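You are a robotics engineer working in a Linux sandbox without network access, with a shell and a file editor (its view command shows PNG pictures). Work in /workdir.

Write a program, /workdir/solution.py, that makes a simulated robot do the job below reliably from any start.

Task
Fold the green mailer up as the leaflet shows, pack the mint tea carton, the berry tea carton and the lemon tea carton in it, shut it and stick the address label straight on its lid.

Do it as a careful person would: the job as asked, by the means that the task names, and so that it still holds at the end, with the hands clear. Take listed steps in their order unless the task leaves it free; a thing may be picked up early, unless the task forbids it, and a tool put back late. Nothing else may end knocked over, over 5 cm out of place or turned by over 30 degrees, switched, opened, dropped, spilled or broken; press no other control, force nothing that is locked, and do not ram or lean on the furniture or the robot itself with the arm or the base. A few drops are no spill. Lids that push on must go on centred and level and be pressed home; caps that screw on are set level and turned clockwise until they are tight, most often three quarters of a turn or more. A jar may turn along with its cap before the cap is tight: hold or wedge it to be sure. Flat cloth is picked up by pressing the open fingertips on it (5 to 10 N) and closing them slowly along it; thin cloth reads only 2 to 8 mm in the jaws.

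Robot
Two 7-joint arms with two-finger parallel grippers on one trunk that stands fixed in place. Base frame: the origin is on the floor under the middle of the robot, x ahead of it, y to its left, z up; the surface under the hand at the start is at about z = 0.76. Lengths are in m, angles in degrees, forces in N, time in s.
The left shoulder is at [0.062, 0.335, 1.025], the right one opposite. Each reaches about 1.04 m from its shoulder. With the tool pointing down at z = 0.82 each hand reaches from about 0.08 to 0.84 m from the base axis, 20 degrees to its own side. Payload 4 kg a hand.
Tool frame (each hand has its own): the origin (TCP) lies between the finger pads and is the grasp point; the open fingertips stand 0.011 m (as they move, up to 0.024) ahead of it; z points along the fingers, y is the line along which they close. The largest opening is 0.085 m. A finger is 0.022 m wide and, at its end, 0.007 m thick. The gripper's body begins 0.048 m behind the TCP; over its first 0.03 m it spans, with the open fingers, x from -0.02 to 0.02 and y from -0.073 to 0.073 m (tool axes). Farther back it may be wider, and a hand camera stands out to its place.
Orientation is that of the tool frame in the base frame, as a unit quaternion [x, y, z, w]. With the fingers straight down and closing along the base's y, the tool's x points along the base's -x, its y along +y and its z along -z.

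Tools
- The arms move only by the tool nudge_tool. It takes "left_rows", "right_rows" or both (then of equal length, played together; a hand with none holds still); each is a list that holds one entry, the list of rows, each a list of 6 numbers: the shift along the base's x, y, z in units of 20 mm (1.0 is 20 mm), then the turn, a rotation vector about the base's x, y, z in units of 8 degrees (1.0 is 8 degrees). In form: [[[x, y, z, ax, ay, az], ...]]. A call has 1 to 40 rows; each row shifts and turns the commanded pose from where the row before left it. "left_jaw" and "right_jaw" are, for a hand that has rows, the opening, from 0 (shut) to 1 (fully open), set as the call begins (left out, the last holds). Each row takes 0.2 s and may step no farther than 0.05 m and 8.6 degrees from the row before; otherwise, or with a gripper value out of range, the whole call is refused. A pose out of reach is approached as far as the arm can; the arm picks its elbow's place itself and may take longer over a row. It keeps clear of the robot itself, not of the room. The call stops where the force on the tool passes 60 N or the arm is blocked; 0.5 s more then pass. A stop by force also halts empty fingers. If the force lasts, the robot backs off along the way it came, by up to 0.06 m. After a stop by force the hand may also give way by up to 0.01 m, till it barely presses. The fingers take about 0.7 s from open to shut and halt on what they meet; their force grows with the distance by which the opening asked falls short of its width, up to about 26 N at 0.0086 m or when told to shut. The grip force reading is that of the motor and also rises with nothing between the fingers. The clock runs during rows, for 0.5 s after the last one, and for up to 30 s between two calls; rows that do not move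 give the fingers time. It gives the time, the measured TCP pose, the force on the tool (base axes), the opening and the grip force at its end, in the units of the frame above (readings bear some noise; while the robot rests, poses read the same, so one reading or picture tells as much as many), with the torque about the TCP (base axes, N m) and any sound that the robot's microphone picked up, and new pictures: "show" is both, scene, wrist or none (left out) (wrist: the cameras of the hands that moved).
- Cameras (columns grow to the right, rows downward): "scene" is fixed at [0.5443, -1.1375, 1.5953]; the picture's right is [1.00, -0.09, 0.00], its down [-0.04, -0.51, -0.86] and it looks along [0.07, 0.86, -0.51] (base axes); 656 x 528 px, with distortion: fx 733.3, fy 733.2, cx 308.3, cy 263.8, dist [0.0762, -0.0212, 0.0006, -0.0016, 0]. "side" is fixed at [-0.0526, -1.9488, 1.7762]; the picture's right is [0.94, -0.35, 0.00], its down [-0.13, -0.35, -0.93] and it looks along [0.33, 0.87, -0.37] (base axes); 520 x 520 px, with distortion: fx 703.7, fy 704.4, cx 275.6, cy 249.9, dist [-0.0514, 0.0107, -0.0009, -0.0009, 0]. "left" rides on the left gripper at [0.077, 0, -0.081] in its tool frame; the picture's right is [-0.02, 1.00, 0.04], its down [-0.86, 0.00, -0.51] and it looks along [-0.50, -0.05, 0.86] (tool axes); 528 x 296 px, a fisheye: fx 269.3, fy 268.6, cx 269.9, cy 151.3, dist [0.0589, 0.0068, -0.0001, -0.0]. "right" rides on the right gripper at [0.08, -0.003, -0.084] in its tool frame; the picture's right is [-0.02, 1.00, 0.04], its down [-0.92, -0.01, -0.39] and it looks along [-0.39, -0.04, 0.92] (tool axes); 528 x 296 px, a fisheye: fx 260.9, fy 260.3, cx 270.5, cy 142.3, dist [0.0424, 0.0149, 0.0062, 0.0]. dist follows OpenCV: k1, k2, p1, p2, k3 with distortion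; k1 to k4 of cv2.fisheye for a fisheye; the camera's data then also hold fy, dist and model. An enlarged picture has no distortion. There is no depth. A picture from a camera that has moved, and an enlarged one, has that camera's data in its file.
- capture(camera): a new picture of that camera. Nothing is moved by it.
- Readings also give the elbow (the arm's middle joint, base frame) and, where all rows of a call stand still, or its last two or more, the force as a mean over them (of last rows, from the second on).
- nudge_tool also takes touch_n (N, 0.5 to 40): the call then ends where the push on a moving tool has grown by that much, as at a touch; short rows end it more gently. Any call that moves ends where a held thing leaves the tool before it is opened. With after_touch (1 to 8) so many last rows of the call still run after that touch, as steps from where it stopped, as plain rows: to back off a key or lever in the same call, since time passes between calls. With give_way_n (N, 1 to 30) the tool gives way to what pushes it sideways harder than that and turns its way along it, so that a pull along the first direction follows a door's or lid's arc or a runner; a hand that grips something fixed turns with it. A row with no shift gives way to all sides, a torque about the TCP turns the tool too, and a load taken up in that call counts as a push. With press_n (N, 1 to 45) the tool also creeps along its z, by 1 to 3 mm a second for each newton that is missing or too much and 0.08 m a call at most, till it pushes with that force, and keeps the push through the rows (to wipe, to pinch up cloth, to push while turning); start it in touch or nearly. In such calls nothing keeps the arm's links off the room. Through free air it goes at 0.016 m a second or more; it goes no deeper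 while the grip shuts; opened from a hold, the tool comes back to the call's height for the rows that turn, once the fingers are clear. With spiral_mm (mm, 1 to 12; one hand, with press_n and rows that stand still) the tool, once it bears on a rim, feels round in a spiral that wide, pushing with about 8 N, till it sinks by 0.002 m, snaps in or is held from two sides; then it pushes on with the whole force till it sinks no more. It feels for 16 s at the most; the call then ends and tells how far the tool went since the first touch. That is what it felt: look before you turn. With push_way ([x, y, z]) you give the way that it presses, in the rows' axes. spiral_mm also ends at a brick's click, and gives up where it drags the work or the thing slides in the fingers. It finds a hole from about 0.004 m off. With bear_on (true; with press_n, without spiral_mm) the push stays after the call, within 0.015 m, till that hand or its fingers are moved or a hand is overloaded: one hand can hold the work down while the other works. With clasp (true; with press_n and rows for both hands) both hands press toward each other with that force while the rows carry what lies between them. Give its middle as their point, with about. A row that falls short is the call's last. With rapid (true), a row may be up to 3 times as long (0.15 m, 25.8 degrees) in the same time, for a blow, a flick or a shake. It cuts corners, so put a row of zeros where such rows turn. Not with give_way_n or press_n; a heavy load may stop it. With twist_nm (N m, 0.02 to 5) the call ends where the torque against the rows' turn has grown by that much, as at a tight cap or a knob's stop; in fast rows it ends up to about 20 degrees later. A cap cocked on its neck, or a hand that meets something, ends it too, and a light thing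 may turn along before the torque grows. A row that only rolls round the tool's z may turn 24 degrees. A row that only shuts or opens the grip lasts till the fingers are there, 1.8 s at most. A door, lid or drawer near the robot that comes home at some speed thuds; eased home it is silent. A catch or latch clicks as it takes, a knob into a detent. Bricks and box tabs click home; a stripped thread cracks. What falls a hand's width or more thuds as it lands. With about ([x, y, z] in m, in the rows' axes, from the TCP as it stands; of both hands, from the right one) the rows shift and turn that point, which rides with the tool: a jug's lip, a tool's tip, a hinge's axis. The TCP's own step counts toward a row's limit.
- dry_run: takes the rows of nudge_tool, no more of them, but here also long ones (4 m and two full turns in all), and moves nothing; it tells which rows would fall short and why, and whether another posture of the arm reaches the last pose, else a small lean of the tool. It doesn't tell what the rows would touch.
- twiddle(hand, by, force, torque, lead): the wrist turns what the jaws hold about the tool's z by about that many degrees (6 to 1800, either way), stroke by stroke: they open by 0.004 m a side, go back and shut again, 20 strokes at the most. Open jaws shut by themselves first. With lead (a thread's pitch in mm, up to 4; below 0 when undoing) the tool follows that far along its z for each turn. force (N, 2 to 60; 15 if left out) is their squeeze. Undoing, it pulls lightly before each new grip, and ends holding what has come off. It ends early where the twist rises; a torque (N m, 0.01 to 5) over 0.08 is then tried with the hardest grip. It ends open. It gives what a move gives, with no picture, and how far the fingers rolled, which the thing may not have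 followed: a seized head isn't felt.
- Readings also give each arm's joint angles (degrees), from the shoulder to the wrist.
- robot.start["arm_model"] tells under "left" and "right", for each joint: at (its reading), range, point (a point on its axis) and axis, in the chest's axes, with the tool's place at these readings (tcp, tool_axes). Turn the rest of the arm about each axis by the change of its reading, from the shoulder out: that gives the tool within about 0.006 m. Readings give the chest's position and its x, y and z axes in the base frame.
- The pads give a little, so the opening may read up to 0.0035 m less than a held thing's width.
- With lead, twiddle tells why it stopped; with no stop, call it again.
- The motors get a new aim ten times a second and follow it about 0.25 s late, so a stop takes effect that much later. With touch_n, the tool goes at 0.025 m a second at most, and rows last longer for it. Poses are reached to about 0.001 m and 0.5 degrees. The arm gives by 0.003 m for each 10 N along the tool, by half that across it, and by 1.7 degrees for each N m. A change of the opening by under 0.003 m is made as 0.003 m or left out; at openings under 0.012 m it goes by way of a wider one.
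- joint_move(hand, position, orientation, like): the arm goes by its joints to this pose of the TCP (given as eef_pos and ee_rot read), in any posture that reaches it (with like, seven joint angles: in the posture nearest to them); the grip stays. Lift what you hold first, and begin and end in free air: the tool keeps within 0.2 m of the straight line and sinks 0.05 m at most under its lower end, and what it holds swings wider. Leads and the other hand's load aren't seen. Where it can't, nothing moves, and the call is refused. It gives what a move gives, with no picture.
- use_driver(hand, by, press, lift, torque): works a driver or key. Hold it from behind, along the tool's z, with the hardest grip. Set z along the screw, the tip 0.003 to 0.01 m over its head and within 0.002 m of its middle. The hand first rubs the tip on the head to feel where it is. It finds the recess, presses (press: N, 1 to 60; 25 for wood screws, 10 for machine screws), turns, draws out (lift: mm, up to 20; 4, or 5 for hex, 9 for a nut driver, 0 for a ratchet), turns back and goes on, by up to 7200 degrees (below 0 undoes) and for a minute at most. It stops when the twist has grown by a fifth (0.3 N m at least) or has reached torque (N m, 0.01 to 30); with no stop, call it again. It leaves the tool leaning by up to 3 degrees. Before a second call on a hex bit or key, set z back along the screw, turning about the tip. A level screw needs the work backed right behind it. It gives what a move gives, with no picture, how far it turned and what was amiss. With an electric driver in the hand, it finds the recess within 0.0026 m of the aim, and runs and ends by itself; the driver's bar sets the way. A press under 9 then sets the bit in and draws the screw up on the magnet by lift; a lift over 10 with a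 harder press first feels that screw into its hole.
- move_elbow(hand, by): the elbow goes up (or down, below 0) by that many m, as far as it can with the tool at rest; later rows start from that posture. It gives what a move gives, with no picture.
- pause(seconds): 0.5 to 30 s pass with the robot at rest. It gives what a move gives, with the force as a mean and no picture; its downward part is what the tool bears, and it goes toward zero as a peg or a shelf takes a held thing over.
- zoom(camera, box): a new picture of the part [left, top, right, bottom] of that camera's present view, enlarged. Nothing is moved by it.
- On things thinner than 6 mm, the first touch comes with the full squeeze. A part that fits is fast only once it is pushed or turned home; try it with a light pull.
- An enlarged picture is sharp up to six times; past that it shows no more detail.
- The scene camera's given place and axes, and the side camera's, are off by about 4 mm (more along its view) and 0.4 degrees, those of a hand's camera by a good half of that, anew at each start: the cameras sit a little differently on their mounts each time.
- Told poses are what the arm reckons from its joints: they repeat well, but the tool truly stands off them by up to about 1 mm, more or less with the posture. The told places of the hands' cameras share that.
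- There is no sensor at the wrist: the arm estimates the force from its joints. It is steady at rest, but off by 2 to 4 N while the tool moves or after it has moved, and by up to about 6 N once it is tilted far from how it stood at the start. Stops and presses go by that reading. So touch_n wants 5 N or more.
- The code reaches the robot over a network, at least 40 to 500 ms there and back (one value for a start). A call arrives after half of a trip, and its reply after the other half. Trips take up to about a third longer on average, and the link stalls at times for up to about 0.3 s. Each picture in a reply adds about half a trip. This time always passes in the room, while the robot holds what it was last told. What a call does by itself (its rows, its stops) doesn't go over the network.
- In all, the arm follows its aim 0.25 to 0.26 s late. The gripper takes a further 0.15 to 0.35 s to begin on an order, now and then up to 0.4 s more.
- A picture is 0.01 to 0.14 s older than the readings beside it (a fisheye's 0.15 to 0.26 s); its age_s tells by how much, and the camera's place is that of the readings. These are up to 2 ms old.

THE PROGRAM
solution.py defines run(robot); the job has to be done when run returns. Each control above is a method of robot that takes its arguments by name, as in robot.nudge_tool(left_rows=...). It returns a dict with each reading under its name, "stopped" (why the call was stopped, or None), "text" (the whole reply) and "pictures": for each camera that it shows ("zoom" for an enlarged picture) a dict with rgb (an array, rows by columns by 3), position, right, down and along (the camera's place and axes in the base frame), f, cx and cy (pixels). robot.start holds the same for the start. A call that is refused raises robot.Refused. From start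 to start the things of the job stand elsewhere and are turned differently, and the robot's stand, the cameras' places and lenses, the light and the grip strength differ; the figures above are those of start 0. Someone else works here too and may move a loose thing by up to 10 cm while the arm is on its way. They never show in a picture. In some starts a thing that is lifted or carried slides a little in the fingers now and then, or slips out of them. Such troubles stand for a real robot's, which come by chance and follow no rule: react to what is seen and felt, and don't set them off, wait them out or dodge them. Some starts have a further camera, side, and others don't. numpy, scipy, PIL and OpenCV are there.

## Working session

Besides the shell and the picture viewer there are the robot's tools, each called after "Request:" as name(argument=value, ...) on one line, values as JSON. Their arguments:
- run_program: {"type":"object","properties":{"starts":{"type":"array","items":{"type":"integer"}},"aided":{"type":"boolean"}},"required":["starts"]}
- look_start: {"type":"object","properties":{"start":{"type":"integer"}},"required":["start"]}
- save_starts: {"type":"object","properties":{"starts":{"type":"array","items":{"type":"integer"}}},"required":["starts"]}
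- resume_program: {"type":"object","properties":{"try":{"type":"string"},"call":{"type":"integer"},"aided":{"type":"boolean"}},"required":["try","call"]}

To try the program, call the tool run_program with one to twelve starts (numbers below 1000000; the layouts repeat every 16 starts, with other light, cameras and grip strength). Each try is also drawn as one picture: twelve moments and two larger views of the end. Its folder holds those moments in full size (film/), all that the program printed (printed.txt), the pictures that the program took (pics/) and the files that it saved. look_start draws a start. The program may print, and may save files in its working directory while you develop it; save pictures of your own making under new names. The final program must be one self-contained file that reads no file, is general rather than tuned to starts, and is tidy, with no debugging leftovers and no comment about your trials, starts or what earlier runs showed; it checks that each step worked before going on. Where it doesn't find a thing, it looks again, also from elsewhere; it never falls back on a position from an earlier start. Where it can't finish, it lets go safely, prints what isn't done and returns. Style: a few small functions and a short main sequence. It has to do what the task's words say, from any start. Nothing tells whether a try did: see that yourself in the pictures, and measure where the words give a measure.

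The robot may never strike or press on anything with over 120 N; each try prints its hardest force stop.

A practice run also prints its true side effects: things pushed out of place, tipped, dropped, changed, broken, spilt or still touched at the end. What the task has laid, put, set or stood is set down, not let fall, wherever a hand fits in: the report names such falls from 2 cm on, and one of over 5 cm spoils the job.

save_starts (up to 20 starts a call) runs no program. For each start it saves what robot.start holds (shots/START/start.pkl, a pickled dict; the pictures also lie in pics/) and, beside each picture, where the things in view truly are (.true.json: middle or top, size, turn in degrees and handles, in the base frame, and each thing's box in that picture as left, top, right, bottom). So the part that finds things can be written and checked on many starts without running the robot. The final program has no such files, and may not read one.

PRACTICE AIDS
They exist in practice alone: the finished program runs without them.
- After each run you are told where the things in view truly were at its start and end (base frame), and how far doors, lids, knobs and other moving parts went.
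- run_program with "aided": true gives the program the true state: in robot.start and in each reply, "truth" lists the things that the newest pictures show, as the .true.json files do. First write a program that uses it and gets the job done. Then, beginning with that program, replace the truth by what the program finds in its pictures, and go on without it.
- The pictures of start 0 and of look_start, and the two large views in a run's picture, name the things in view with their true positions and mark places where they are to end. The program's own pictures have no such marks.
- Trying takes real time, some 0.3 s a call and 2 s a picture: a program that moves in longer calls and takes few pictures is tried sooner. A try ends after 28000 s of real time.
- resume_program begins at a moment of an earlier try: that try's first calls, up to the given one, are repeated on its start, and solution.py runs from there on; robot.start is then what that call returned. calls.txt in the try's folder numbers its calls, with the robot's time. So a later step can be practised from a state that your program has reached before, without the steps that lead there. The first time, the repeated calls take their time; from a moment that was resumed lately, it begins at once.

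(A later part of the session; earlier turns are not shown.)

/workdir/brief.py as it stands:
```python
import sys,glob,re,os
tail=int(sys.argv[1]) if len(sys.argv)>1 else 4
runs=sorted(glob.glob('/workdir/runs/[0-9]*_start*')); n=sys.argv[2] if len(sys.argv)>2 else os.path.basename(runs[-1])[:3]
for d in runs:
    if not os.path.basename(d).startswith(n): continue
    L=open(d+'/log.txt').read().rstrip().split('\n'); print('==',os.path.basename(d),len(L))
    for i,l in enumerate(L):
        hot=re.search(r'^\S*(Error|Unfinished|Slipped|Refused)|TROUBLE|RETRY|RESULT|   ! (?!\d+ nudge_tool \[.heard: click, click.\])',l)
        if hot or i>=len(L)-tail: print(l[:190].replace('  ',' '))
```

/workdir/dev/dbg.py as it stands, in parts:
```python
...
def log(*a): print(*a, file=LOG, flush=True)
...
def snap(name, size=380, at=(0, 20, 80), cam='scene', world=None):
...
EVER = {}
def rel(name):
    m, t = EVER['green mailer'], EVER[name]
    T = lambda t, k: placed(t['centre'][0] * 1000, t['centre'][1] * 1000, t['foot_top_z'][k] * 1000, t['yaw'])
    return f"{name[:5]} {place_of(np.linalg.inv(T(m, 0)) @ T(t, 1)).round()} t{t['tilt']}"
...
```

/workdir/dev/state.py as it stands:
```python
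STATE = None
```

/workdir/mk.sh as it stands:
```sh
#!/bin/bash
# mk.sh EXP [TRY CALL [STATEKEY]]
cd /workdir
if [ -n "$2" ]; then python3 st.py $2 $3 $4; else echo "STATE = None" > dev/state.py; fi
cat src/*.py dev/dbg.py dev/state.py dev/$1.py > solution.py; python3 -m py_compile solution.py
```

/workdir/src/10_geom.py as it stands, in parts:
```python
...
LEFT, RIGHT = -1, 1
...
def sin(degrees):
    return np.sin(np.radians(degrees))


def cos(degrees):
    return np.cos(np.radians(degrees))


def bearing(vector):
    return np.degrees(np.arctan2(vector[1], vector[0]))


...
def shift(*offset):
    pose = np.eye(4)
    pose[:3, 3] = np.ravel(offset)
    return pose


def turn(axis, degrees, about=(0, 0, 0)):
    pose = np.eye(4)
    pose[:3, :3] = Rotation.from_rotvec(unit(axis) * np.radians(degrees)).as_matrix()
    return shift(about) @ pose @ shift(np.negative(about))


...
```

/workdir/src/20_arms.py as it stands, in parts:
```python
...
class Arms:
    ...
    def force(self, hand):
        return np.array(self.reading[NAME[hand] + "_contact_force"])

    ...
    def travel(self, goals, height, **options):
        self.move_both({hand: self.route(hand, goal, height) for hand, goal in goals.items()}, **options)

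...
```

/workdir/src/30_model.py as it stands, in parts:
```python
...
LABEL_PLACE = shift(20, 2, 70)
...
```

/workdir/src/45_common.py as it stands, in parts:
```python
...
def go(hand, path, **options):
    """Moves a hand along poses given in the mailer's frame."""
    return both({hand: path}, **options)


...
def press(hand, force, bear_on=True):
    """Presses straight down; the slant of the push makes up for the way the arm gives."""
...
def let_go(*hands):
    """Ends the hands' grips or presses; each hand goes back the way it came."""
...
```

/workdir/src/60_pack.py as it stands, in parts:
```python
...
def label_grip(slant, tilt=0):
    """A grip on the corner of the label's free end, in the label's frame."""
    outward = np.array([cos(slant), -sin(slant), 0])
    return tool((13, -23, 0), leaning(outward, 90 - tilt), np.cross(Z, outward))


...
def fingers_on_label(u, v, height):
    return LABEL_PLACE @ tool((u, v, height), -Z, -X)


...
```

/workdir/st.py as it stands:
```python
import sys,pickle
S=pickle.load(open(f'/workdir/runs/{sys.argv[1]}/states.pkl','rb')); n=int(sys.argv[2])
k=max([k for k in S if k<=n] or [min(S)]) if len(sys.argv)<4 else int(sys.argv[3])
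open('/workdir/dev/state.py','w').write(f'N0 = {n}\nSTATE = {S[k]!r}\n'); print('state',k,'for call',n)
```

Request:
run_program(starts=[31,32,23,30,18,25,22], aided=true)

```text
start 31: the program ran to its end; ended at 1057 s after 414 calls; force stops 0; side effects: none; picture: runs/057_start31/film.png
truly, at the start (base frame, m): green mailer middle [0.549, 0.053, 0.762], turned -131.0 degrees; mint tea carton middle [0.605, 0.314, 0.777], turned 72.0 degrees; green mailer inside top [0.552, 0.051, 0.764], turned -131.0 degrees; berry tea carton middle [0.517, 0.301, 0.777], turned -119.0 degrees; lemon tea carton middle [0.678, 0.322, 0.777], turned 71.0 degrees; address label middle [0.449, -0.286, 0.836], turned -108.0 degrees; green mailer right back ear middle [0.542, -0.086, 0.762], turned to 0.0 degrees (shut 90.0, open 0.0); green mailer right outer wall middle [0.468, -0.039, 0.762], turned to -0.0 degrees (shut 90.0, open 0.0); green mailer right wall top middle [0.444, -0.067, 0.762], turned to 0.0 degrees (shut 90.0, open 0.0); green mailer right lid wing middle [0.613, -0.138, 0.762], turned to 0.0 degrees (shut 90.0, open 0.0); green mailer back wall middle [0.615, -0.005, 0.762], turned to -0.0 degrees (shut 90.0, open 0.0); green mailer right inner wall middle [0.419, -0.095, 0.762], turned to 0.0 degrees (shut 90.0, open 0.0); green mailer lid middle [0.68, -0.062, 0.762], turned to -0.0 degrees (shut 90.0, open 0.0); green mailer right front ear middle [0.412, 0.028, 0.762], turned to -0.0 degrees (shut 90.0, open 0.0); label feeder middle [0.495, -0.301, 0.798], turned -108.0 degrees; green mailer front wall middle [0.483, 0.111, 0.762], turned to 0.0 degrees (shut 90.0, open 0.0)
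truly, at the end (base frame, m): green mailer middle [0.577, 0.002, 0.762], turned -91.0 degrees; mint tea carton middle [0.574, 0.001, 0.772], turned 0.0 degrees; green mailer inside top [0.581, 0.002, 0.764], turned -91.0 degrees; berry tea carton middle [0.574, 0.001, 0.788], turned 179.0 degrees; lemon tea carton middle [0.57, 0.001, 0.803], turned 0.0 degrees; address label middle [0.577, -0.019, 0.83], turned -91.0 degrees; green mailer right wall top middle [0.575, -0.084, 0.831], turned to 83.9 degrees (shut 90.0, open 0.0); green mailer left wall top middle [0.578, 0.087, 0.831], turned to 83.4 degrees (shut 90.0, open 0.0); green mailer right lid wing middle [0.577, -0.076, 0.803], turned to 88.1 degrees (shut 90.0, open 0.0); green mailer left lid wing middle [0.579, 0.079, 0.803], turned to 89.1 degrees (shut 90.0, open 0.0); green mailer right outer wall middle [0.575, -0.087, 0.797], turned to 89.7 degrees (shut 90.0, open 0.0); green mailer left outer wall middle [0.578, 0.09, 0.797], turned to 89.6 degrees (shut 90.0, open 0.0); green mailer right inner wall middle [0.575, -0.08, 0.798], turned to 96.5 degrees (shut 90.0, open 0.0); green mailer right front ear middle [0.545, -0.083, 0.795], turned to 89.5 degrees (shut 90.0, open 0.0); green mailer left front ear middle [0.547, 0.087, 0.795], turned to 89.5 degrees (shut 90.0, open 0.0); green mailer left inner wall middle [0.578, 0.083, 0.798], turned to 95.9 degrees (shut 90.0, open 0.0)
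truly, parts that move: green mailer right back ear turns from 90 (shut) to 0 (open) degrees: 0 at the start, -6.5 to 153.4 on the way, 89.5 at the end; green mailer right outer wall turns from 90 (shut) to 0 (open) degrees: -0 at the start, -0 to 90 on the way, 89.7 at the end; green mailer right wall top turns from 90 (shut) to 0 (open) degrees: 0 at the start, 0 to 98.1 on the way, 83.9 at the end; green mailer right lid wing turns from 90 (shut) to 0 (open) degrees: 0 at the start, -1.3 to 91.9 on the way, 88.1 at the end; green mailer back wall turns from 90 (shut) to 0 (open) degrees: -0 at the start, -0 to 138.1 on the way, 91 at the end; green mailer right inner wall turns from 90 (shut) to 0 (open) degrees: 0 at the start, 0 to 105.9 on the way, 96.5 at the end; green mailer lid turns from 90 (shut) to 0 (open) degrees: -0 at the start, -48.3 to 91.5 on the way, 91.5 at the end; green mailer right front ear turns from 90 (shut) to 0 (open) degrees: -0 at the start, -17 to 150.9 on the way, 89.5 at the end

start 32: the program ran to its end; ended at 996 s after 409 calls; force stops 0; side effects: none; picture: runs/057_start32/film.png
truly, at the start (base frame, m): green mailer middle [0.567, 0.086, 0.761], turned -100.0 degrees; mint tea carton middle [0.446, 0.412, 0.776], turned 104.0 degrees; green mailer inside top [0.571, 0.085, 0.763], turned -100.0 degrees; berry tea carton middle [0.515, 0.448, 0.776], turned 115.0 degrees; lemon tea carton middle [0.583, 0.468, 0.776], turned -70.0 degrees; address label middle [0.535, -0.247, 0.835], turned -115.0 degrees; green mailer right front ear middle [0.463, -0.007, 0.761], turned to -0.0 degrees (shut 90.0, open 0.0); tea carton board middle [0.519, 0.431, 0.764], turned -68.0 degrees; water jug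 middle [0.702, 0.694, 0.865], turned 125.0 degrees; green mailer front wall middle [0.481, 0.101, 0.761], turned to 0.0 degrees (shut 90.0, open 0.0); green mailer right outer wall middle [0.546, -0.035, 0.761], turned to -0.0 degrees (shut 90.0, open 0.0); green mailer right wall top middle [0.539, -0.072, 0.761], turned to 0.0 degrees (shut 90.0, open 0.0); green mailer right inner wall middle [0.533, -0.108, 0.761], turned to 0.0 degrees (shut 90.0, open 0.0); green mailer left front ear middle [0.501, 0.208, 0.761], turned to -0.0 degrees (shut 90.0, open 0.0); green mailer right back ear middle [0.634, -0.037, 0.761], turned to 0.0 degrees (shut 90.0, open 0.0); green mailer left inner wall middle [0.601, 0.279, 0.761], turned to 0.0 degrees (shut 90.0, open 0.0)
truly, at the end (base frame, m): green mailer middle [0.574, 0.002, 0.761], turned -90.0 degrees; mint tea carton middle [0.581, 0.001, 0.771], turned 0.0 degrees; green mailer inside top [0.578, 0.002, 0.763], turned -90.0 degrees; berry tea carton middle [0.582, 0.001, 0.788], turned 0.0 degrees; lemon tea carton middle [0.582, 0.001, 0.805], turned 178.0 degrees; address label middle [0.574, -0.015, 0.829], turned -92.0 degrees; green mailer right wall top middle [0.574, -0.083, 0.83], turned to 84.5 degrees (shut 90.0, open 0.0); green mailer left wall top middle [0.575, 0.087, 0.83], turned to 84.1 degrees (shut 90.0, open 0.0); green mailer right lid wing middle [0.576, -0.076, 0.802], turned to 88.1 degrees (shut 90.0, open 0.0); green mailer left lid wing middle [0.576, 0.08, 0.802], turned to 89.1 degrees (shut 90.0, open 0.0); green mailer right outer wall middle [0.574, -0.086, 0.796], turned to 89.7 degrees (shut 90.0, open 0.0); green mailer left outer wall middle [0.575, 0.091, 0.796], turned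 to 89.6 degrees (shut 90.0, open 0.0); green mailer right inner wall middle [0.574, -0.08, 0.797], turned to 95.8 degrees (shut 90.0, open 0.0); green mailer left front ear middle [0.544, 0.088, 0.794], turned to 89.5 degrees (shut 90.0, open 0.0); green mailer right front ear middle [0.543, -0.083, 0.794], turned to 89.5 degrees (shut 90.0, open 0.0); green mailer left inner wall middle [0.575, 0.084, 0.797], turned to 95.2 degrees (shut 90.0, open 0.0)
truly, parts that move: green mailer right front ear turns from 90 (shut) to 0 (open) degrees: -0 at the start, -14.9 to 150.3 on the way, 89.5 at the end; green mailer front wall turns from 90 (shut) to 0 (open) degrees: 0 at the start, 0 to 142.2 on the way, 89.3 at the end; green mailer right outer wall turns from 90 (shut) to 0 (open) degrees: -0 at the start, -0 to 89.9 on the way, 89.7 at the end; green mailer right wall top turns from 90 (shut) to 0 (open) degrees: 0 at the start, 0 to 98.1 on the way, 84.5 at the end; green mailer right inner wall turns from 90 (shut) to 0 (open) degrees: 0 at the start, 0 to 106.8 on the way, 95.8 at the end; green mailer left front ear turns from 90 (shut) to 0 (open) degrees: -0 at the start, -14.9 to 151.6 on the way, 89.5 at the end; green mailer right back ear turns from 90 (shut) to 0 (open) degrees: 0 at the start, -7.5 to 153 on the way, 89.5 at the end; green mailer left inner wall turns from 90 (shut) to 0 (open) degrees: 0 at the start, 0 to 109.9 on the way, 95.2 at the end

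start 23: the program ran to its end; ended at 982 s after 411 calls; force stops 0; side effects: none; picture: runs/057_start23/film.png
truly, at the start (base frame, m): green mailer middle [0.474, 0.017, 0.753], turned -82.0 degrees; mint tea carton middle [0.5, 0.342, 0.768], turned 167.0 degrees; green mailer inside top [0.478, 0.017, 0.755], turned -82.0 degrees; berry tea carton middle [0.405, 0.372, 0.768], turned 99.0 degrees; lemon tea carton middle [0.583, 0.36, 0.768], turned 84.0 degrees; address label middle [0.474, -0.358, 0.827], turned -99.0 degrees; green mailer left inner wall middle [0.447, 0.212, 0.753], turned to 0.0 degrees (shut 90.0, open 0.0); tea carton board middle [0.494, 0.364, 0.756], turned -85.0 degrees; green mailer front wall middle [0.388, 0.005, 0.753], turned to 0.0 degrees (shut 90.0, open 0.0); green mailer left wall top middle [0.452, 0.175, 0.753], turned to 0.0 degrees (shut 90.0, open 0.0); green mailer right front ear middle [0.404, -0.103, 0.753], turned to -0.0 degrees (shut 90.0, open 0.0); green mailer left outer wall middle [0.458, 0.138, 0.753], turned to -0.0 degrees (shut 90.0, open 0.0); green mailer right outer wall middle [0.491, -0.105, 0.753], turned to -0.0 degrees (shut 90.0, open 0.0); green mailer left back ear middle [0.545, 0.137, 0.753], turned to 0.0 degrees (shut 90.0, open 0.0); green mailer left front ear middle [0.374, 0.113, 0.753], turned to -0.0 degrees (shut 90.0, open 0.0); green mailer right wall top middle [0.496, -0.142, 0.753], turned to 0.0 degrees (shut 90.0, open 0.0)
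truly, at the end (base frame, m): green mailer middle [0.578, 0.001, 0.753], turned -91.0 degrees; mint tea carton middle [0.582, 0.001, 0.763], turned -1.0 degrees; green mailer inside top [0.582, 0.001, 0.755], turned -91.0 degrees; berry tea carton middle [0.584, 0.002, 0.78], turned -1.0 degrees; lemon tea carton middle [0.581, 0.002, 0.796], turned -2.0 degrees; address label middle [0.578, -0.019, 0.821], turned -90.0 degrees; green mailer right wall top middle [0.576, -0.084, 0.822], turned to 85.4 degrees (shut 90.0, open 0.0); green mailer left wall top middle [0.58, 0.087, 0.822], turned to 82.9 degrees (shut 90.0, open 0.0); green mailer right lid wing middle [0.578, -0.076, 0.794], turned to 88.1 degrees (shut 90.0, open 0.0); green mailer right outer wall middle [0.576, -0.087, 0.788], turned to 89.7 degrees (shut 90.0, open 0.0); green mailer left lid wing middle [0.582, 0.079, 0.794], turned to 89.1 degrees (shut 90.0, open 0.0); green mailer left outer wall middle [0.58, 0.09, 0.788], turned to 89.6 degrees (shut 90.0, open 0.0); green mailer right inner wall middle [0.576, -0.08, 0.789], turned to 95.0 degrees (shut 90.0, open 0.0); green mailer right front ear middle [0.546, -0.083, 0.786], turned to 89.5 degrees (shut 90.0, open 0.0); green mailer left front ear middle [0.55, 0.087, 0.786], turned to 89.5 degrees (shut 90.0, open 0.0); green mailer left inner wall middle [0.58, 0.083, 0.789], turned to 96.5 degrees (shut 90.0, open 0.0)
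truly, parts that move: green mailer left inner wall turns from 90 (shut) to 0 (open) degrees: 0 at the start, -0.1 to 110 on the way, 96.5 at the end; green mailer front wall turns from 90 (shut) to 0 (open) degrees: 0 at the start, 0 to 142.2 on the way, 89.3 at the end; green mailer left wall top turns from 90 (shut) to 0 (open) degrees: 0 at the start, -0.1 to 94.7 on the way, 82.9 at the end; green mailer right front ear turns from 90 (shut) to 0 (open) degrees: -0 at the start, -14.9 to 151 on the way, 89.5 at the end; green mailer left outer wall turns from 90 (shut) to 0 (open) degrees: -0 at the start, -0 to 90.4 on the way, 89.6 at the end; green mailer right outer wall turns from 90 (shut) to 0 (open) degrees: -0 at the start, -0 to 90.1 on the way, 89.7 at the end; green mailer left back ear turns from 90 (shut) to 0 (open) degrees: 0 at the start, -0.9 to 153.2 on the way, 89.5 at the end; green mailer left front ear turns from 90 (shut) to 0 (open) degrees: -0 at the start, -14.9 to 152.1 on the way, 89.5 at the end

start 30: the program ran to its end; ended at 1030 s after 419 calls; force stops 0; side effects: none; picture: runs/057_start30/film.png
truly, at the start (base frame, m): green mailer middle [0.503, 0.05, 0.755], turned -107.0 degrees; mint tea carton middle [0.406, 0.409, 0.771], turned 162.0 degrees; green mailer inside top [0.507, 0.049, 0.757], turned -107.0 degrees; berry tea carton middle [0.387, 0.33, 0.771], turned 136.0 degrees; lemon tea carton middle [0.428, 0.482, 0.771], turned -15.0 degrees; address label middle [0.43, -0.241, 0.829], turned -102.0 degrees; green mailer right front ear middle [0.388, -0.029, 0.755], turned to -0.0 degrees (shut 90.0, open 0.0); green mailer front wall middle [0.419, 0.076, 0.755], turned to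 0.0 degrees (shut 90.0, open 0.0); green mailer right outer wall middle [0.467, -0.067, 0.755], turned to -0.0 degrees (shut 90.0, open 0.0); tea carton board middle [0.408, 0.402, 0.758], turned 158.0 degrees; green mailer right wall top middle [0.456, -0.103, 0.755], turned to 0.0 degrees (shut 90.0, open 0.0); green mailer right inner wall middle [0.445, -0.138, 0.755], turned to 0.0 degrees (shut 90.0, open 0.0); green mailer right back ear middle [0.554, -0.08, 0.755], turned to 0.0 degrees (shut 90.0, open 0.0); green mailer left front ear middle [0.453, 0.179, 0.755], turned to -0.0 degrees (shut 90.0, open 0.0); green mailer back wall middle [0.587, 0.024, 0.755], turned to -0.0 degrees (shut 90.0, open 0.0); water jug middle [0.568, 0.615, 0.859], turned 120.0 degrees
truly, at the end (base frame, m): green mailer middle [0.575, 0.003, 0.755], turned -91.0 degrees; mint tea carton middle [0.581, 0.0, 0.765], turned -1.0 degrees; green mailer inside top [0.579, 0.003, 0.757], turned -91.0 degrees; berry tea carton middle [0.58, 0.001, 0.783], turned -1.0 degrees; lemon tea carton middle [0.576, -0.001, 0.8], turned 179.0 degrees; address label middle [0.573, -0.014, 0.823], turned -92.0 degrees; green mailer right wall top middle [0.574, -0.082, 0.824], turned to 84.3 degrees (shut 90.0, open 0.0); green mailer left wall top middle [0.577, 0.088, 0.824], turned to 82.5 degrees (shut 90.0, open 0.0); green mailer right lid wing middle [0.576, -0.075, 0.796], turned to 88.1 degrees (shut 90.0, open 0.0); green mailer right outer wall middle [0.574, -0.086, 0.79], turned to 89.7 degrees (shut 90.0, open 0.0); green mailer left lid wing middle [0.578, 0.08, 0.796], turned to 89.1 degrees (shut 90.0, open 0.0); green mailer right inner wall middle [0.574, -0.079, 0.791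], turned to 96.1 degrees (shut 90.0, open 0.0); green mailer right front ear middle [0.544, -0.082, 0.788], turned to 89.5 degrees (shut 90.0, open 0.0); green mailer left outer wall middle [0.577, 0.091, 0.79], turned to 89.6 degrees (shut 90.0, open 0.0); green mailer left front ear middle [0.546, 0.088, 0.788], turned to 89.5 degrees (shut 90.0, open 0.0); green mailer left inner wall middle [0.577, 0.084, 0.791], turned to 96.9 degrees (shut 90.0, open 0.0)
truly, parts that move: green mailer right front ear turns from 90 (shut) to 0 (open) degrees: -0 at the start, -14.9 to 151 on the way, 89.5 at the end; green mailer front wall turns from 90 (shut) to 0 (open) degrees: 0 at the start, 0 to 142.2 on the way, 89.3 at the end; green mailer right outer wall turns from 90 (shut) to 0 (open) degrees: -0 at the start, -0 to 89.8 on the way, 89.7 at the end; green mailer right wall top turns from 90 (shut) to 0 (open) degrees: 0 at the start, 0 to 98 on the way, 84.3 at the end; green mailer right inner wall turns from 90 (shut) to 0 (open) degrees: 0 at the start, 0 to 101.2 on the way, 96.1 at the end; green mailer right back ear turns from 90 (shut) to 0 (open) degrees: 0 at the start, -7.5 to 152.4 on the way, 89.5 at the end; green mailer left front ear turns from 90 (shut) to 0 (open) degrees: -0 at the start, -14.9 to 150.3 on the way, 89.5 at the end; green mailer back wall turns from 90 (shut) to 0 (open) degrees: -0 at the start, -1 to 138.6 on the way, 91 at the end

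start 18: the program ran to its end; ended at 1000 s after 414 calls; force stops 0; side effects: none; picture: runs/057_start18/film.png
truly, at the start (base frame, m): green mailer middle [0.609, 0.132, 0.761], turned -104.0 degrees; mint tea carton middle [0.607, 0.449, 0.776], turned 102.0 degrees; green mailer inside top [0.613, 0.131, 0.763], turned -104.0 degrees; berry tea carton middle [0.689, 0.449, 0.776], turned 100.0 degrees; lemon tea carton middle [0.524, 0.421, 0.776], turned -74.0 degrees; address label middle [0.565, -0.19, 0.835], turned -93.0 degrees; green mailer right front ear middle [0.498, 0.048, 0.761], turned to -0.0 degrees (shut 90.0, open 0.0); green mailer right inner wall middle [0.56, -0.059, 0.761], turned to 0.0 degrees (shut 90.0, open 0.0); green mailer right wall top middle [0.569, -0.023, 0.761], turned to 0.0 degrees (shut 90.0, open 0.0); tea carton board middle [0.601, 0.439, 0.764], turned 103.0 degrees; green mailer right outer wall middle [0.579, 0.013, 0.761], turned to -0.0 degrees (shut 90.0, open 0.0); green mailer front wall middle [0.524, 0.153, 0.761], turned to 0.0 degrees (shut 90.0, open 0.0); water jug middle [0.737, 0.662, 0.865], turned 71.0 degrees; green mailer right back ear middle [0.666, 0.005, 0.761], turned to 0.0 degrees (shut 90.0, open 0.0); label feeder middle [0.613, -0.192, 0.797], turned -93.0 degrees; green mailer left inner wall middle [0.658, 0.322, 0.761], turned to 0.0 degrees (shut 90.0, open 0.0)
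truly, at the end (base frame, m): green mailer middle [0.577, 0.002, 0.761], turned -90.0 degrees; mint tea carton middle [0.578, 0.003, 0.771], turned 0.0 degrees; green mailer inside top [0.581, 0.002, 0.763], turned -90.0 degrees; berry tea carton middle [0.574, 0.002, 0.787], turned -1.0 degrees; lemon tea carton middle [0.576, 0.003, 0.803], turned 179.0 degrees; address label middle [0.576, -0.016, 0.829], turned -91.0 degrees; green mailer right wall top middle [0.576, -0.083, 0.83], turned to 82.4 degrees (shut 90.0, open 0.0); green mailer left wall top middle [0.577, 0.087, 0.83], turned to 83.9 degrees (shut 90.0, open 0.0); label feeder middle [0.613, -0.192, 0.797], turned -93.0 degrees; green mailer right lid wing middle [0.578, -0.076, 0.802], turned to 88.8 degrees (shut 90.0, open 0.0); green mailer right outer wall middle [0.576, -0.087, 0.795], turned to 89.7 degrees (shut 90.0, open 0.0); green mailer left lid wing middle [0.579, 0.079, 0.802], turned to 89.1 degrees (shut 90.0, open 0.0); green mailer left outer wall middle [0.578, 0.09, 0.795], turned to 89.6 degrees (shut 90.0, open 0.0); green mailer right inner wall middle [0.576, -0.08, 0.797], turned to 97.2 degrees (shut 90.0, open 0.0); green mailer right front ear middle [0.546, -0.083, 0.794], turned to 89.5 degrees (shut 90.0, open 0.0); green mailer left front ear middle [0.547, 0.087, 0.794], turned to 89.5 degrees (shut 90.0, open 0.0)
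truly, parts that move: green mailer right front ear turns from 90 (shut) to 0 (open) degrees: -0 at the start, -17.1 to 150.6 on the way, 89.5 at the end; green mailer right inner wall turns from 90 (shut) to 0 (open) degrees: 0 at the start, 0 to 106.5 on the way, 97.2 at the end; green mailer right wall top turns from 90 (shut) to 0 (open) degrees: 0 at the start, 0 to 98 on the way, 82.4 at the end; green mailer right outer wall turns from 90 (shut) to 0 (open) degrees: -0 at the start, -0 to 90 on the way, 89.7 at the end; green mailer front wall turns from 90 (shut) to 0 (open) degrees: 0 at the start, 0 to 142.7 on the way, 89.3 at the end; green mailer right back ear turns from 90 (shut) to 0 (open) degrees: 0 at the start, -20.4 to 152.6 on the way, 89.5 at the end; green mailer left inner wall turns from 90 (shut) to 0 (open) degrees: 0 at the start, 0 to 108.1 on the way, 95.5 at the end; green mailer left front ear turns from 90 (shut) to 0 (open) degrees: -0 at the start, -17.1 to 151.3 on the way, 89.5 at the end

start 25: the program ran to its end; ended at 1120 s after 441 calls; force stops 0; side effects: none; picture: runs/057_start25/film.png
truly, at the start (base frame, m): green mailer middle [0.594, 0.012, 0.754], turned 30.0 degrees; mint tea carton middle [0.478, 0.366, 0.768], turned 85.0 degrees; green mailer inside top [0.592, 0.015, 0.755], turned 30.0 degrees; berry tea carton middle [0.545, 0.351, 0.768], turned 82.0 degrees; lemon tea carton middle [0.643, 0.338, 0.768], turned -81.0 degrees; address label middle [0.528, -0.276, 0.828], turned -93.0 degrees; tea carton board middle [0.561, 0.352, 0.756], turned -99.0 degrees; green mailer left wall top middle [0.456, -0.069, 0.754], turned to 0.0 degrees (shut 90.0, open 0.0); green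 mailer left outer wall middle [0.488, -0.05, 0.754], turned to -0.0 degrees (shut 90.0, open 0.0); green mailer left inner wall middle [0.424, -0.087, 0.754], turned to 0.0 degrees (shut 90.0, open 0.0); green mailer tuck flap middle [0.464, 0.234, 0.754], turned to 0.0 degrees (shut 90.0, open 0.0); green mailer left back ear middle [0.456, 0.032, 0.754], turned to 0.0 degrees (shut 90.0, open 0.0); green mailer left front ear middle [0.544, -0.118, 0.754], turned to -0.0 degrees (shut 90.0, open 0.0); green mailer right lid wing middle [0.594, 0.214, 0.754], turned to 0.0 degrees (shut 90.0, open 0.0); green mailer lid middle [0.506, 0.163, 0.754], turned to -0.0 degrees (shut 90.0, open 0.0); green mailer left lid wing middle [0.418, 0.111, 0.754], turned to 0.0 degrees (shut 90.0, open 0.0)
truly, at the end (base frame, m): green mailer middle [0.576, 0.001, 0.754], turned -90.0 degrees; mint tea carton middle [0.581, -0.001, 0.763], turned 0.0 degrees; green mailer inside top [0.58, 0.001, 0.755], turned -90.0 degrees; berry tea carton middle [0.58, 0.0, 0.779], turned 0.0 degrees; lemon tea carton middle [0.58, 0.0, 0.795], turned 179.0 degrees; address label middle [0.576, -0.019, 0.821], turned -90.0 degrees; green mailer right wall top middle [0.576, -0.084, 0.822], turned to 85.0 degrees (shut 90.0, open 0.0); green mailer left wall top middle [0.577, 0.086, 0.822], turned to 83.5 degrees (shut 90.0, open 0.0); green mailer right lid wing middle [0.577, -0.077, 0.795], turned to 88.1 degrees (shut 90.0, open 0.0); green mailer right outer wall middle [0.576, -0.088, 0.788], turned to 89.7 degrees (shut 90.0, open 0.0); green mailer left lid wing middle [0.578, 0.078, 0.795], turned to 89.1 degrees (shut 90.0, open 0.0); green mailer left outer wall middle [0.577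, 0.089, 0.788], turned to 89.6 degrees (shut 90.0, open 0.0); green mailer right inner wall middle [0.576, -0.081, 0.789], turned to 95.4 degrees (shut 90.0, open 0.0); green mailer right front ear middle [0.545, -0.084, 0.787], turned to 89.5 degrees (shut 90.0, open 0.0); green mailer left front ear middle [0.546, 0.086, 0.787], turned to 89.5 degrees (shut 90.0, open 0.0); green mailer left inner wall middle [0.577, 0.082, 0.789], turned to 95.8 degrees (shut 90.0, open 0.0)
truly, parts that move: green mailer left wall top turns from 90 (shut) to 0 (open) degrees: 0 at the start, 0 to 95.9 on the way, 83.5 at the end; green mailer left outer wall turns from 90 (shut) to 0 (open) degrees: -0 at the start, -0 to 90.3 on the way, 89.6 at the end; green mailer left inner wall turns from 90 (shut) to 0 (open) degrees: 0 at the start, 0 to 107.5 on the way, 95.8 at the end; green mailer tuck flap turns from 90 (shut) to 0 (open) degrees: 0 at the start, 0 to 112.8 on the way, 88.1 at the end; green mailer left back ear turns from 90 (shut) to 0 (open) degrees: 0 at the start, -0.9 to 152.5 on the way, 89.5 at the end; green mailer left front ear turns from 90 (shut) to 0 (open) degrees: -0 at the start, -16.9 to 151.1 on the way, 89.5 at the end; green mailer right lid wing turns from 90 (shut) to 0 (open) degrees: 0 at the start, -1.3 to 91.2 on the way, 88.1 at the end; green mailer lid turns from 90 (shut) to 0 (open) degrees: -0 at the start, -50.6 to 91.5 on the way, 91.5 at the end

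start 22: the program ran to its end; ended at 990 s after 421 calls; force stops 0; side effects: none; picture: runs/057_start22/film.png
truly, at the start (base frame, m): green mailer middle [0.579, -0.112, 0.765], turned -134.0 degrees; mint tea carton middle [0.566, 0.239, 0.779], turned 5.0 degrees; green mailer inside top [0.582, -0.115, 0.766], turned -134.0 degrees; berry tea carton middle [0.557, 0.324, 0.779], turned -170.0 degrees; lemon tea carton middle [0.589, 0.159, 0.779], turned -149.0 degrees; address label middle [0.543, -0.449, 0.838], turned -77.0 degrees; green mailer right outer wall middle [0.493, -0.199, 0.765], turned to -0.0 degrees (shut 90.0, open 0.0); green mailer right wall top middle [0.467, -0.226, 0.765], turned to 0.0 degrees (shut 90.0, open 0.0); green mailer right back ear middle [0.565, -0.25, 0.765], turned to 0.0 degrees (shut 90.0, open 0.0); green mailer right front ear middle [0.441, -0.129, 0.765], turned to -0.0 degrees (shut 90.0, open 0.0); green mailer right inner wall middle [0.441, -0.252, 0.765], turned to 0.0 degrees (shut 90.0, open 0.0); green mailer back wall middle [0.642, -0.174, 0.765], turned to -0.0 degrees (shut 90.0, open 0.0); green mailer front wall middle [0.517, -0.05, 0.765], turned to 0.0 degrees (shut 90.0, open 0.0); green mailer right lid wing middle [0.632, -0.307, 0.765], turned to 0.0 degrees (shut 90.0, open 0.0); tea carton board middle [0.578, 0.234, 0.767], turned 7.0 degrees; green mailer lid middle [0.704, -0.234, 0.765], turned to -0.0 degrees (shut 90.0, open 0.0)
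truly, at the end (base frame, m): green mailer middle [0.576, -0.007, 0.765], turned -91.0 degrees; mint tea carton middle [0.581, -0.01, 0.774], turned 179.0 degrees; green mailer inside top [0.58, -0.007, 0.766], turned -91.0 degrees; berry tea carton middle [0.58, -0.008, 0.79], turned 0.0 degrees; lemon tea carton middle [0.579, -0.009, 0.806], turned -1.0 degrees; address label middle [0.577, -0.03, 0.832], turned -85.0 degrees; green mailer right wall top middle [0.575, -0.093, 0.833], turned to 83.8 degrees (shut 90.0, open 0.0); green mailer left wall top middle [0.576, 0.078, 0.833], turned to 82.2 degrees (shut 90.0, open 0.0); green mailer right lid wing middle [0.576, -0.085, 0.805], turned to 88.1 degrees (shut 90.0, open 0.0); green mailer left lid wing middle [0.578, 0.07, 0.805], turned to 89.1 degrees (shut 90.0, open 0.0); green mailer right outer wall middle [0.574, -0.096, 0.799], turned to 89.7 degrees (shut 90.0, open 0.0); green mailer left outer wall middle [0.577, 0.081, 0.799], turned to 89.6 degrees (shut 90.0, open 0.0); green mailer right inner wall middle [0.575, -0.089, 0.8], turned to 96.5 degrees (shut 90.0, open 0.0); green mailer left front ear middle [0.546, 0.078, 0.797], turned to 89.5 degrees (shut 90.0, open 0.0); green mailer right front ear middle [0.544, -0.092, 0.797], turned to 89.5 degrees (shut 90.0, open 0.0); green mailer left inner wall middle [0.576, 0.074, 0.8], turned to 97.2 degrees (shut 90.0, open 0.0)
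truly, parts that move: green mailer right outer wall turns from 90 (shut) to 0 (open) degrees: -0 at the start, -0 to 90 on the way, 89.7 at the end; green mailer right wall top turns from 90 (shut) to 0 (open) degrees: 0 at the start, 0 to 98.1 on the way, 83.8 at the end; green mailer right back ear turns from 90 (shut) to 0 (open) degrees: 0 at the start, -7 to 153 on the way, 89.5 at the end; green mailer right front ear turns from 90 (shut) to 0 (open) degrees: -0 at the start, -14.9 to 152.3 on the way, 89.5 at the end; green mailer right inner wall turns from 90 (shut) to 0 (open) degrees: 0 at the start, 0 to 100.4 on the way, 96.5 at the end; green mailer back wall turns from 90 (shut) to 0 (open) degrees: -0 at the start, -0.5 to 138.6 on the way, 91 at the end; green mailer front wall turns from 90 (shut) to 0 (open) degrees: 0 at the start, 0 to 142.2 on the way, 89.3 at the end; green mailer right lid wing turns from 90 (shut) to 0 (open) degrees: 0 at the start, -0.8 to 91.3 on the way, 88.1 at the end
```

```bash
cd /workdir; python3 brief.py 0
```

```text
== 057_start18 124
RESULT mint [-1. 1. 19. 90.] t0 berry [-0. -3. 35. 89.] t0 lemon [ -1. -1. 51. -91.] t0 addre [18. -1. 70. -1.] t3 B=91 F=89 Lw=89 lid=92 Rw=89 tuck=88
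== 057_start22 130
  ! 329 nudge_tool ['stopped in row 4 (left hand): the held thing left the tool; the commanded pose is now the measured one']
<run_path>.Unfinished: the address label was not seen straight on the shut lid ['run1275', 'main1317', 'stick_label1189']
RESULT mint [ 3.  5. 19. -90.] t0 berry [ 1. 4. 35. 91.] t0 lemon [ 2. 3. 51. 90.] t0 addre [23. 1. 71. 6.] t3 B=91 F=89 Lw=89 lid=92 Rw=88 tuck=88
== 057_start23 125
RESULT mint [-0. 4. 19. 90.] t0 berry [-1. 6. 36. 90.] t0 lemon [-1. 3. 52. 89.] t0 addre [20. 0. 71. 1.] t3 B=91 F=89 Lw=89 lid=92 Rw=88 tuck=88
== 057_start25 134
RESULT mint [ 2. 5. 19. 90.] t0 berry [ 1. 4. 35. 90.] t0 lemon [ 1.  4. 51. -91.] t0 addre [20. 0. 71. 0.] t3 B=91 F=89 Lw=89 lid=92 Rw=88 tuck=88
== 057_start30 127
  ! 331 nudge_tool ['stopped in row 4 (left hand): the held thing left the tool; the commanded pose is now the measured one']
RESULT mint [ 3. 6. 20. 90.] t0 berry [ 2. 5. 37. 90.] t0 lemon [ 4.  1. 54. -90.] t0 addre [17. -2. 70. -1.] t3 B=91 F=89 Lw=89 lid=92 Rw=88 tuck=88
== 057_start31 126
RESULT mint [ 1. -3. 19. 91.] t0 berry [ 1. -3. 35. -90.] t0 lemon [ 1. -7. 50. 91.] t0 addre [21. 0. 71. 0.] t3 B=91 F=89 Lw=89 lid=92 Rw=88 tuck=88
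== 057_start32 124
RESULT mint [ 1. 7. 20. 90.] t0 berry [ 1. 8. 36. 90.] t0 lemon [ 1.  8. 53. -92.] t0 addre [17. 0. 71. -2.] t3 B=91 F=89 Lw=89 lid=92 Rw=88 tuck=88
```

```bash
cd /workdir; cp solution.py good057.py; cp -r src src057; tail -20 runs/057_start22/log.txt | head -17 | cut -c1-200; for s in 31 32 23 30 18 25; do echo $s; grep "see addr" runs/057_start$s/log.txt | cut -c1-150; done; grep -n "#32[4-9]\|#33[0-3]" runs/057_start22/log.txt | cut -c1-170
```

```text
#342 [34] see mailer q=0.87 [575.4  -8.  763.2 -90.6] err [ 1.  -0.5  0.2  0.4] tilt 0 lid=87 tuck=81 Lw=90 Rw=90 | Lw=89 Rw=88
#342 [35] see mailer q=0.74 [575.7  -8.1 763.2 -90.6] err [ 1.1 -0.3  0.2  0.4] tilt 0 lid=87 tuck=69 Lw=71 Rw=67 | Lw=89 Rw=88
#342 [36] see mailer q=0.63 [575.5  -7.8 763.2 -90.7] err [ 0.9 -0.5  0.2  0.3] tilt 0 lid=19 tuck=45 Lw=52 Rw=52 | Lw=89 Rw=88
#354 [37] see label f q=0.75 [428.6  28.2  60.   15.2]  [120. 105.]
#357 [38] see address q=0.62 [440.7 -26.8  75.   13.9] err [-0.4  1.1 -0.8  0.3] tilt 0 size 50x70 [50.1 70. ]
#360 [39] see address q=0.68 [441.  -26.8  75.   14.2] err [-0.1  1.  -0.8  0.6] tilt 0 size 50x70 [50.2 70. ]
#361 pre r F(-1,0,-1) e(1,0,-1) w22.3 box(-1,1,2,-0,t0) F=89 Lw=89 lid=91 
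#363 gripped r F(0,2,1) e(-1,0,1) w0.8 box(-1,1,2,-0,t0) F=89 Lw=89 lid=91 
#364 peeled r F(-2,2,-2) e(1,-1,-1) w0.4 box(-1,1,2,-0,t0) F=89 Lw=89 lid=91 
#367 [40] see mailer q=0.89 [575.4  -5.9 763.2 -90.9] err [-1.1 -0.6  0.2  0.1] tilt 0  | F=89 Lw=89 lid=91
#368 shown r F(-1,1,0) e(-1,-0,-0) w0.4 box(1,1,2,-0,t0) B=91 F=89 lid=91 Rw=88 tuck=88 
#371 [41] see address q=0.83 [19.1  2.3 95.   3.5] err [ -0.    0.4 -14.9   0.7] tilt 22 size 50x70 [ 1.  -0.2 -0.7  1.8]
#372 laid r F(-1,-0,0) e(1,1,0) w0.4 box(1,1,2,-0,t0) B=91 F=89 lid=91 Rw=88 tuck=88 
#375 pressed l F(0,-1,13) e(0,0,0) w0.0 box(1,1,2,-0,t0) B=91 F=89 lid=92 Rw=88 tuck=88 
#377 out r F(-3,2,-2) e(-1,-1,0) w7.9 box(1,1,2,-0,t0) B=91 F=89 Lw=89 lid=92 Rw=88 tuck=88  rj4=137
#413 [42] see mailer q=0.85 [575.4  -6.5 763.2 -90.6] err [-0.5 -0.6  0.2  0.4] tilt 0  | Lw=89 Rw=88
#416 [43] see address q=0.94 [25.3  2.3 69.9  7. ] err [ 1.8  0.3 -0.9  1.4] tilt 3 size 50x70 [50.1 70.1]
31
#354 [38] see address q=0.96 [ 290.7 -121.6   75.   -17.3] err [ 0.5  0.9 -1.2 -0.1] tilt 0 size 50x70 [50.3 70.4]
#357 [39] see address q=0.97 [ 290.7 -121.7   75.1  -17.3] err [ 0.6  0.9 -1.1 -0.2] tilt 0 size 50x70 [50.4 70.6]
#368 [41] see address q=0.85 [17.9  0.7 93.1  1. ] err [  0.3   0.4 -11.1   0.1] tilt 17 size 50x70 [ 0.3 -0.5  0.2  0.5]
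#413 [43] see address q=1.00 [21.1  1.  70.   0.1] err [ 0.4 -0.3 -1.2  0.1] tilt 3 size 50x70 [50.2 70.2]
32
#349 [37] see address q=0.87 [251.9 -35.7  75.  -24.5] err [ 0.8  0.5 -1.6  0. ] tilt 0 size 50x70 [50.2 70.2]
#352 [38] see address q=0.95 [251.8 -35.7  75.  -24.6] err [ 0.6  0.4 -1.6 -0. ] tilt 0 size 50x70 [50.5 70.4]
#363 [40] see address q=0.85 [16.6  1.9 90.9  0.1] err [ -0.4  -0.6 -12.7  -0.5] tilt 27 size 50x70 [-1.4 -0.1 -1.1 -0.1]
#408 [42] see address q=0.91 [16.8  0.3 69.9 -2.5] err [-1.5 -1.1 -1.7 -1. ] tilt 3 size 50x70 [50.1 70.3]
23
#351 [37] see address q=1.00 [362.2 -95.   75.   -7.9] err [ 0.8 -0.3 -0.8 -0.3] tilt 0 size 50x70 [50.1 70.3]
#354 [38] see address q=1.00 [361.9 -94.8  75.   -8. ] err [ 0.5 -0.2 -0.8 -0.3] tilt 0 size 50x70 [50.1 70.3]
#365 [40] see address q=0.79 [18.8  0.6 93.6  1.2] err [ -0.3  -2.1 -12.2  -0.2] tilt 26 size 50x70 [ 0.9 -1.6 -0.9  0.6]
#410 [42] see address q=0.99 [19.9  0.7 69.9  0.7] err [-0.5 -1.  -0.9 -0.5] tilt 3 size 50x70 [50.1 70. ]
30
#359 [37] see address q=1.00 [ 247.2 -140.6   75.   -11.4] err [ 0.6  0.8 -1.6 -0.1] tilt 0 size 50x70 [50.2 70.3]
#362 [38] see address q=1.00 [ 247.3 -140.6   75.   -11.5] err [ 0.6  0.9 -1.6 -0.1] tilt 0 size 50x70 [50.4 70.5]
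#373 [40] see address q=0.79 [17.6  0.3 91.6  1. ] err [ -1.2  -1.  -14.    0. ] tilt 26 size 50x70 [-1.8 -1.7 -1.   0.3]
#418 [42] see address q=0.91 [18.4 -1.6 69.9 -0.7] err [ 0.4 -0.5 -0.7  0.5] tilt 3 size 50x70 [50. 70.]
18
#354 [37] see address q=1.00 [193.   -8.9  75.   -2.3] err [ 0.5  2.6 -1.5  0.4] tilt 0 size 50x70 [50.6 70.4]
#357 [38] see address q=1.00 [193.2  -8.7  75.1  -2.2] err [ 0.7  2.8 -1.4  0.4] tilt 0 size 50x70 [50.9 70.9]
#368 [40] see address q=0.88 [17.4  2.1 95.3  2. ] err [  0.9   1.2 -11.2  -0.7] tilt 24 size 50x70 [-0.2 -1.1  1.1  0.7]
#413 [42] see address q=1.00 [19.  -0.9 70.   0. ] err [ 0.5  0.6 -0.5  0.6] tilt 3 size 50x70 [50.1 70.5]
25
#381 [43] see address q=1.00 [277.6 -45.3  75.   -2.8] err [ 0.1  0.4 -0.4 -0.2] tilt 0 size 50x70 [50.2 70.4]
#384 [44] see address q=0.88 [277.5 -45.1  75.   -2.8] err [ 0.   0.6 -0.4 -0.2] tilt 0 size 50x70 [50.3 70.5]
#395 [46] see address q=0.83 [17.5  2.7 93.5  2.4] err [ -0.9   0.2 -12.9  -0.2] tilt 25 size 50x70 [-0.1  0.6 -0.6  0.7]
#440 [48] see address q=1.00 [19.8  0.9 69.9  1.1] err [ 0.2  0.6 -0.5  0.7] tilt 3 size 50x70 [50.1 70.1]
105:#324 free r F(-2,0,-1) e(-0,-1,0) w18.0 box(-0,-1,2,-1,t0) F=90 Lw=88 lid=41 Rw=88 tuck=46  rj4=140 rj7=-175
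106:#327 pinned [84.1 13.7 71.3] r F(1,3,29) e(0,0,0) w0.0 box(-0,-1,2,-1,t0) B=91 Lw=88 lid=41 Rw=88 tuck=46 
107:#328 in l F(-0,1,3) e(0,1,1) w51.6 box(-0,-1,2,-1,t0) F=90 Lw=88 lid=59 Rw=88 tuck=114 
109:#330 down l F(-0,2,3) e(0,0,1) w50.4 box(-1,-1,2,-1,t0) F=89 lid=84 Rw=88 tuck=95 
110:#331 pressed [ -0.5 -25.6  66.6] l F(2,5,13) e(0,0,0) w51.2 box(-1,-1,2,-1,t0) F=89 lid=91 Rw=88 tuck=88 
```

```bash
cd /workdir && cat > dev/x6.py <<'E'
def L(tag, pic=False):
    for c in ('left', 'right'):
        spy.capture(camera=c)
        if 'address label' in spy.truth: break
    t = EVER['address label']; log(tag, rel('address label'), np.multiply(t['foot_top_z'], 1000) - box.table, arms.force(RIGHT), arms.force(LEFT))
    if pic: snap(tag, 170, (25, 0, 85))
def main():
    slant = 35.6; spy.capture(camera='scene')
    grip = label_grip(slant)
    laid = LABEL_PLACE @ turn(-grip[:3, 0], 3 + bearing((48 + 38 * cos(slant) + 58 * sin(slant), 33)), (-25, 35, 0)) @ grip
    travel(LEFT, fingers_on_label(-5, 0, 95), height=200, jaw=85); L('shown', 1)
    go(RIGHT, [shift(0, 0, 12) @ laid, shift(0, 0, 1.5) @ laid], stride=6); L('laid', 1)
    travel(LEFT, fingers_on_label(-16, 27, 8), jaw=0); L('over', 1)
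    arms.grip(RIGHT, 8); L('open', 1)
    press(LEFT, 12); L('pressed', 1)
    go(RIGHT, [shift(25 * cos(slant), -25 * sin(slant), 4) @ laid], stride=2); L('out', 1)
    arms.exits[RIGHT] = None, [(0, 0, -30)]
    let_go(RIGHT); L('away')
    for u, v in ((12, 25), (12, 8), (-12, 8)):
        let_go(LEFT)
        go(LEFT, [fingers_on_label(u, v, 20), fingers_on_label(u, v, 2)])
        press(LEFT, 12); L('p')
E
./mk.sh x6 057_start22 368
```

```text
state 368 for call 368
```

Request:
resume_program(try="057_start22", call=368, aided=true)

```text
start 22: the program ran to its end; ended at 950 s after 56 calls; force stops 0; side effects: parcel label is still touched; picture: runs/058_start22/film.png
truly, at the start (base frame, m): green mailer middle [0.579, -0.112, 0.765], turned -134.0 degrees; mint tea carton middle [0.566, 0.239, 0.779], turned 5.0 degrees; green mailer inside top [0.582, -0.115, 0.766], turned -134.0 degrees; berry tea carton middle [0.557, 0.324, 0.779], turned -170.0 degrees; lemon tea carton middle [0.589, 0.159, 0.779], turned -149.0 degrees; address label middle [0.543, -0.449, 0.838], turned -77.0 degrees; green mailer right outer wall middle [0.493, -0.199, 0.765], turned to -0.0 degrees (shut 90.0, open 0.0); green mailer right wall top middle [0.467, -0.226, 0.765], turned to 0.0 degrees (shut 90.0, open 0.0); green mailer right back ear middle [0.565, -0.25, 0.765], turned to 0.0 degrees (shut 90.0, open 0.0); green mailer right front ear middle [0.441, -0.129, 0.765], turned to -0.0 degrees (shut 90.0, open 0.0); green mailer right inner wall middle [0.441, -0.252, 0.765], turned to 0.0 degrees (shut 90.0, open 0.0); green mailer back wall middle [0.642, -0.174, 0.765], turned to -0.0 degrees (shut 90.0, open 0.0); green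 mailer front wall middle [0.517, -0.05, 0.765], turned to 0.0 degrees (shut 90.0, open 0.0); green mailer right lid wing middle [0.632, -0.307, 0.765], turned to 0.0 degrees (shut 90.0, open 0.0); tea carton board middle [0.578, 0.234, 0.767], turned 7.0 degrees; green mailer lid middle [0.704, -0.234, 0.765], turned to -0.0 degrees (shut 90.0, open 0.0)
truly, at the end (base frame, m): green mailer middle [0.576, -0.007, 0.765], turned -91.0 degrees; mint tea carton middle [0.581, -0.01, 0.774], turned 179.0 degrees; green mailer inside top [0.58, -0.007, 0.766], turned -91.0 degrees; berry tea carton middle [0.58, -0.008, 0.79], turned 0.0 degrees; lemon tea carton middle [0.579, -0.009, 0.806], turned -1.0 degrees; address label middle [0.576, -0.031, 0.832], turned -84.0 degrees; green mailer lid middle [0.576, -0.007, 0.83], turned to 91.5 degrees (shut 90.0, open 0.0); green mailer back wall middle [0.629, -0.008, 0.799], turned to 91.1 degrees (shut 90.0, open 0.0); green mailer right wall top middle [0.575, -0.093, 0.833], turned to 83.8 degrees (shut 90.0, open 0.0); green mailer tuck flap middle [0.524, -0.007, 0.797], turned to 88.1 degrees (shut 90.0, open 0.0); green mailer right front ear middle [0.544, -0.092, 0.797], turned to 89.5 degrees (shut 90.0, open 0.0); green mailer front wall middle [0.521, -0.007, 0.798], turned to 89.3 degrees (shut 90.0, open 0.0); green mailer right lid wing middle [0.576, -0.085, 0.805], turned to 88.1 degrees (shut 90.0, open 0.0); green mailer right inner wall middle [0.575, -0.089, 0.8], turned to 96.5 degrees (shut 90.0, open 0.0); green mailer left wall top middle [0.577, 0.078, 0.833], turned to 82.2 degrees (shut 90.0, open 0.0); green mailer left lid wing middle [0.578, 0.07, 0.805], turned to 89.1 degrees (shut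 90.0, open 0.0)
truly, parts that move: green mailer right outer wall turns from 90 (shut) to 0 (open) degrees: -0 at the start, -0 to 90 on the way, 89.7 at the end; green mailer right wall top turns from 90 (shut) to 0 (open) degrees: 0 at the start, 0 to 98.1 on the way, 83.8 at the end; green mailer right back ear turns from 90 (shut) to 0 (open) degrees: 0 at the start, -7 to 153 on the way, 89.5 at the end; green mailer right front ear turns from 90 (shut) to 0 (open) degrees: -0 at the start, -14.9 to 152.3 on the way, 89.5 at the end; green mailer right inner wall turns from 90 (shut) to 0 (open) degrees: 0 at the start, 0 to 100.4 on the way, 96.5 at the end; green mailer back wall turns from 90 (shut) to 0 (open) degrees: -0 at the start, -0.5 to 138.6 on the way, 91.1 at the end; green mailer front wall turns from 90 (shut) to 0 (open) degrees: 0 at the start, 0 to 142.2 on the way, 89.3 at the end; green mailer right lid wing turns from 90 (shut) to 0 (open) degrees: 0 at the start, -0.8 to 91.3 on the way, 88.1 at the end
```

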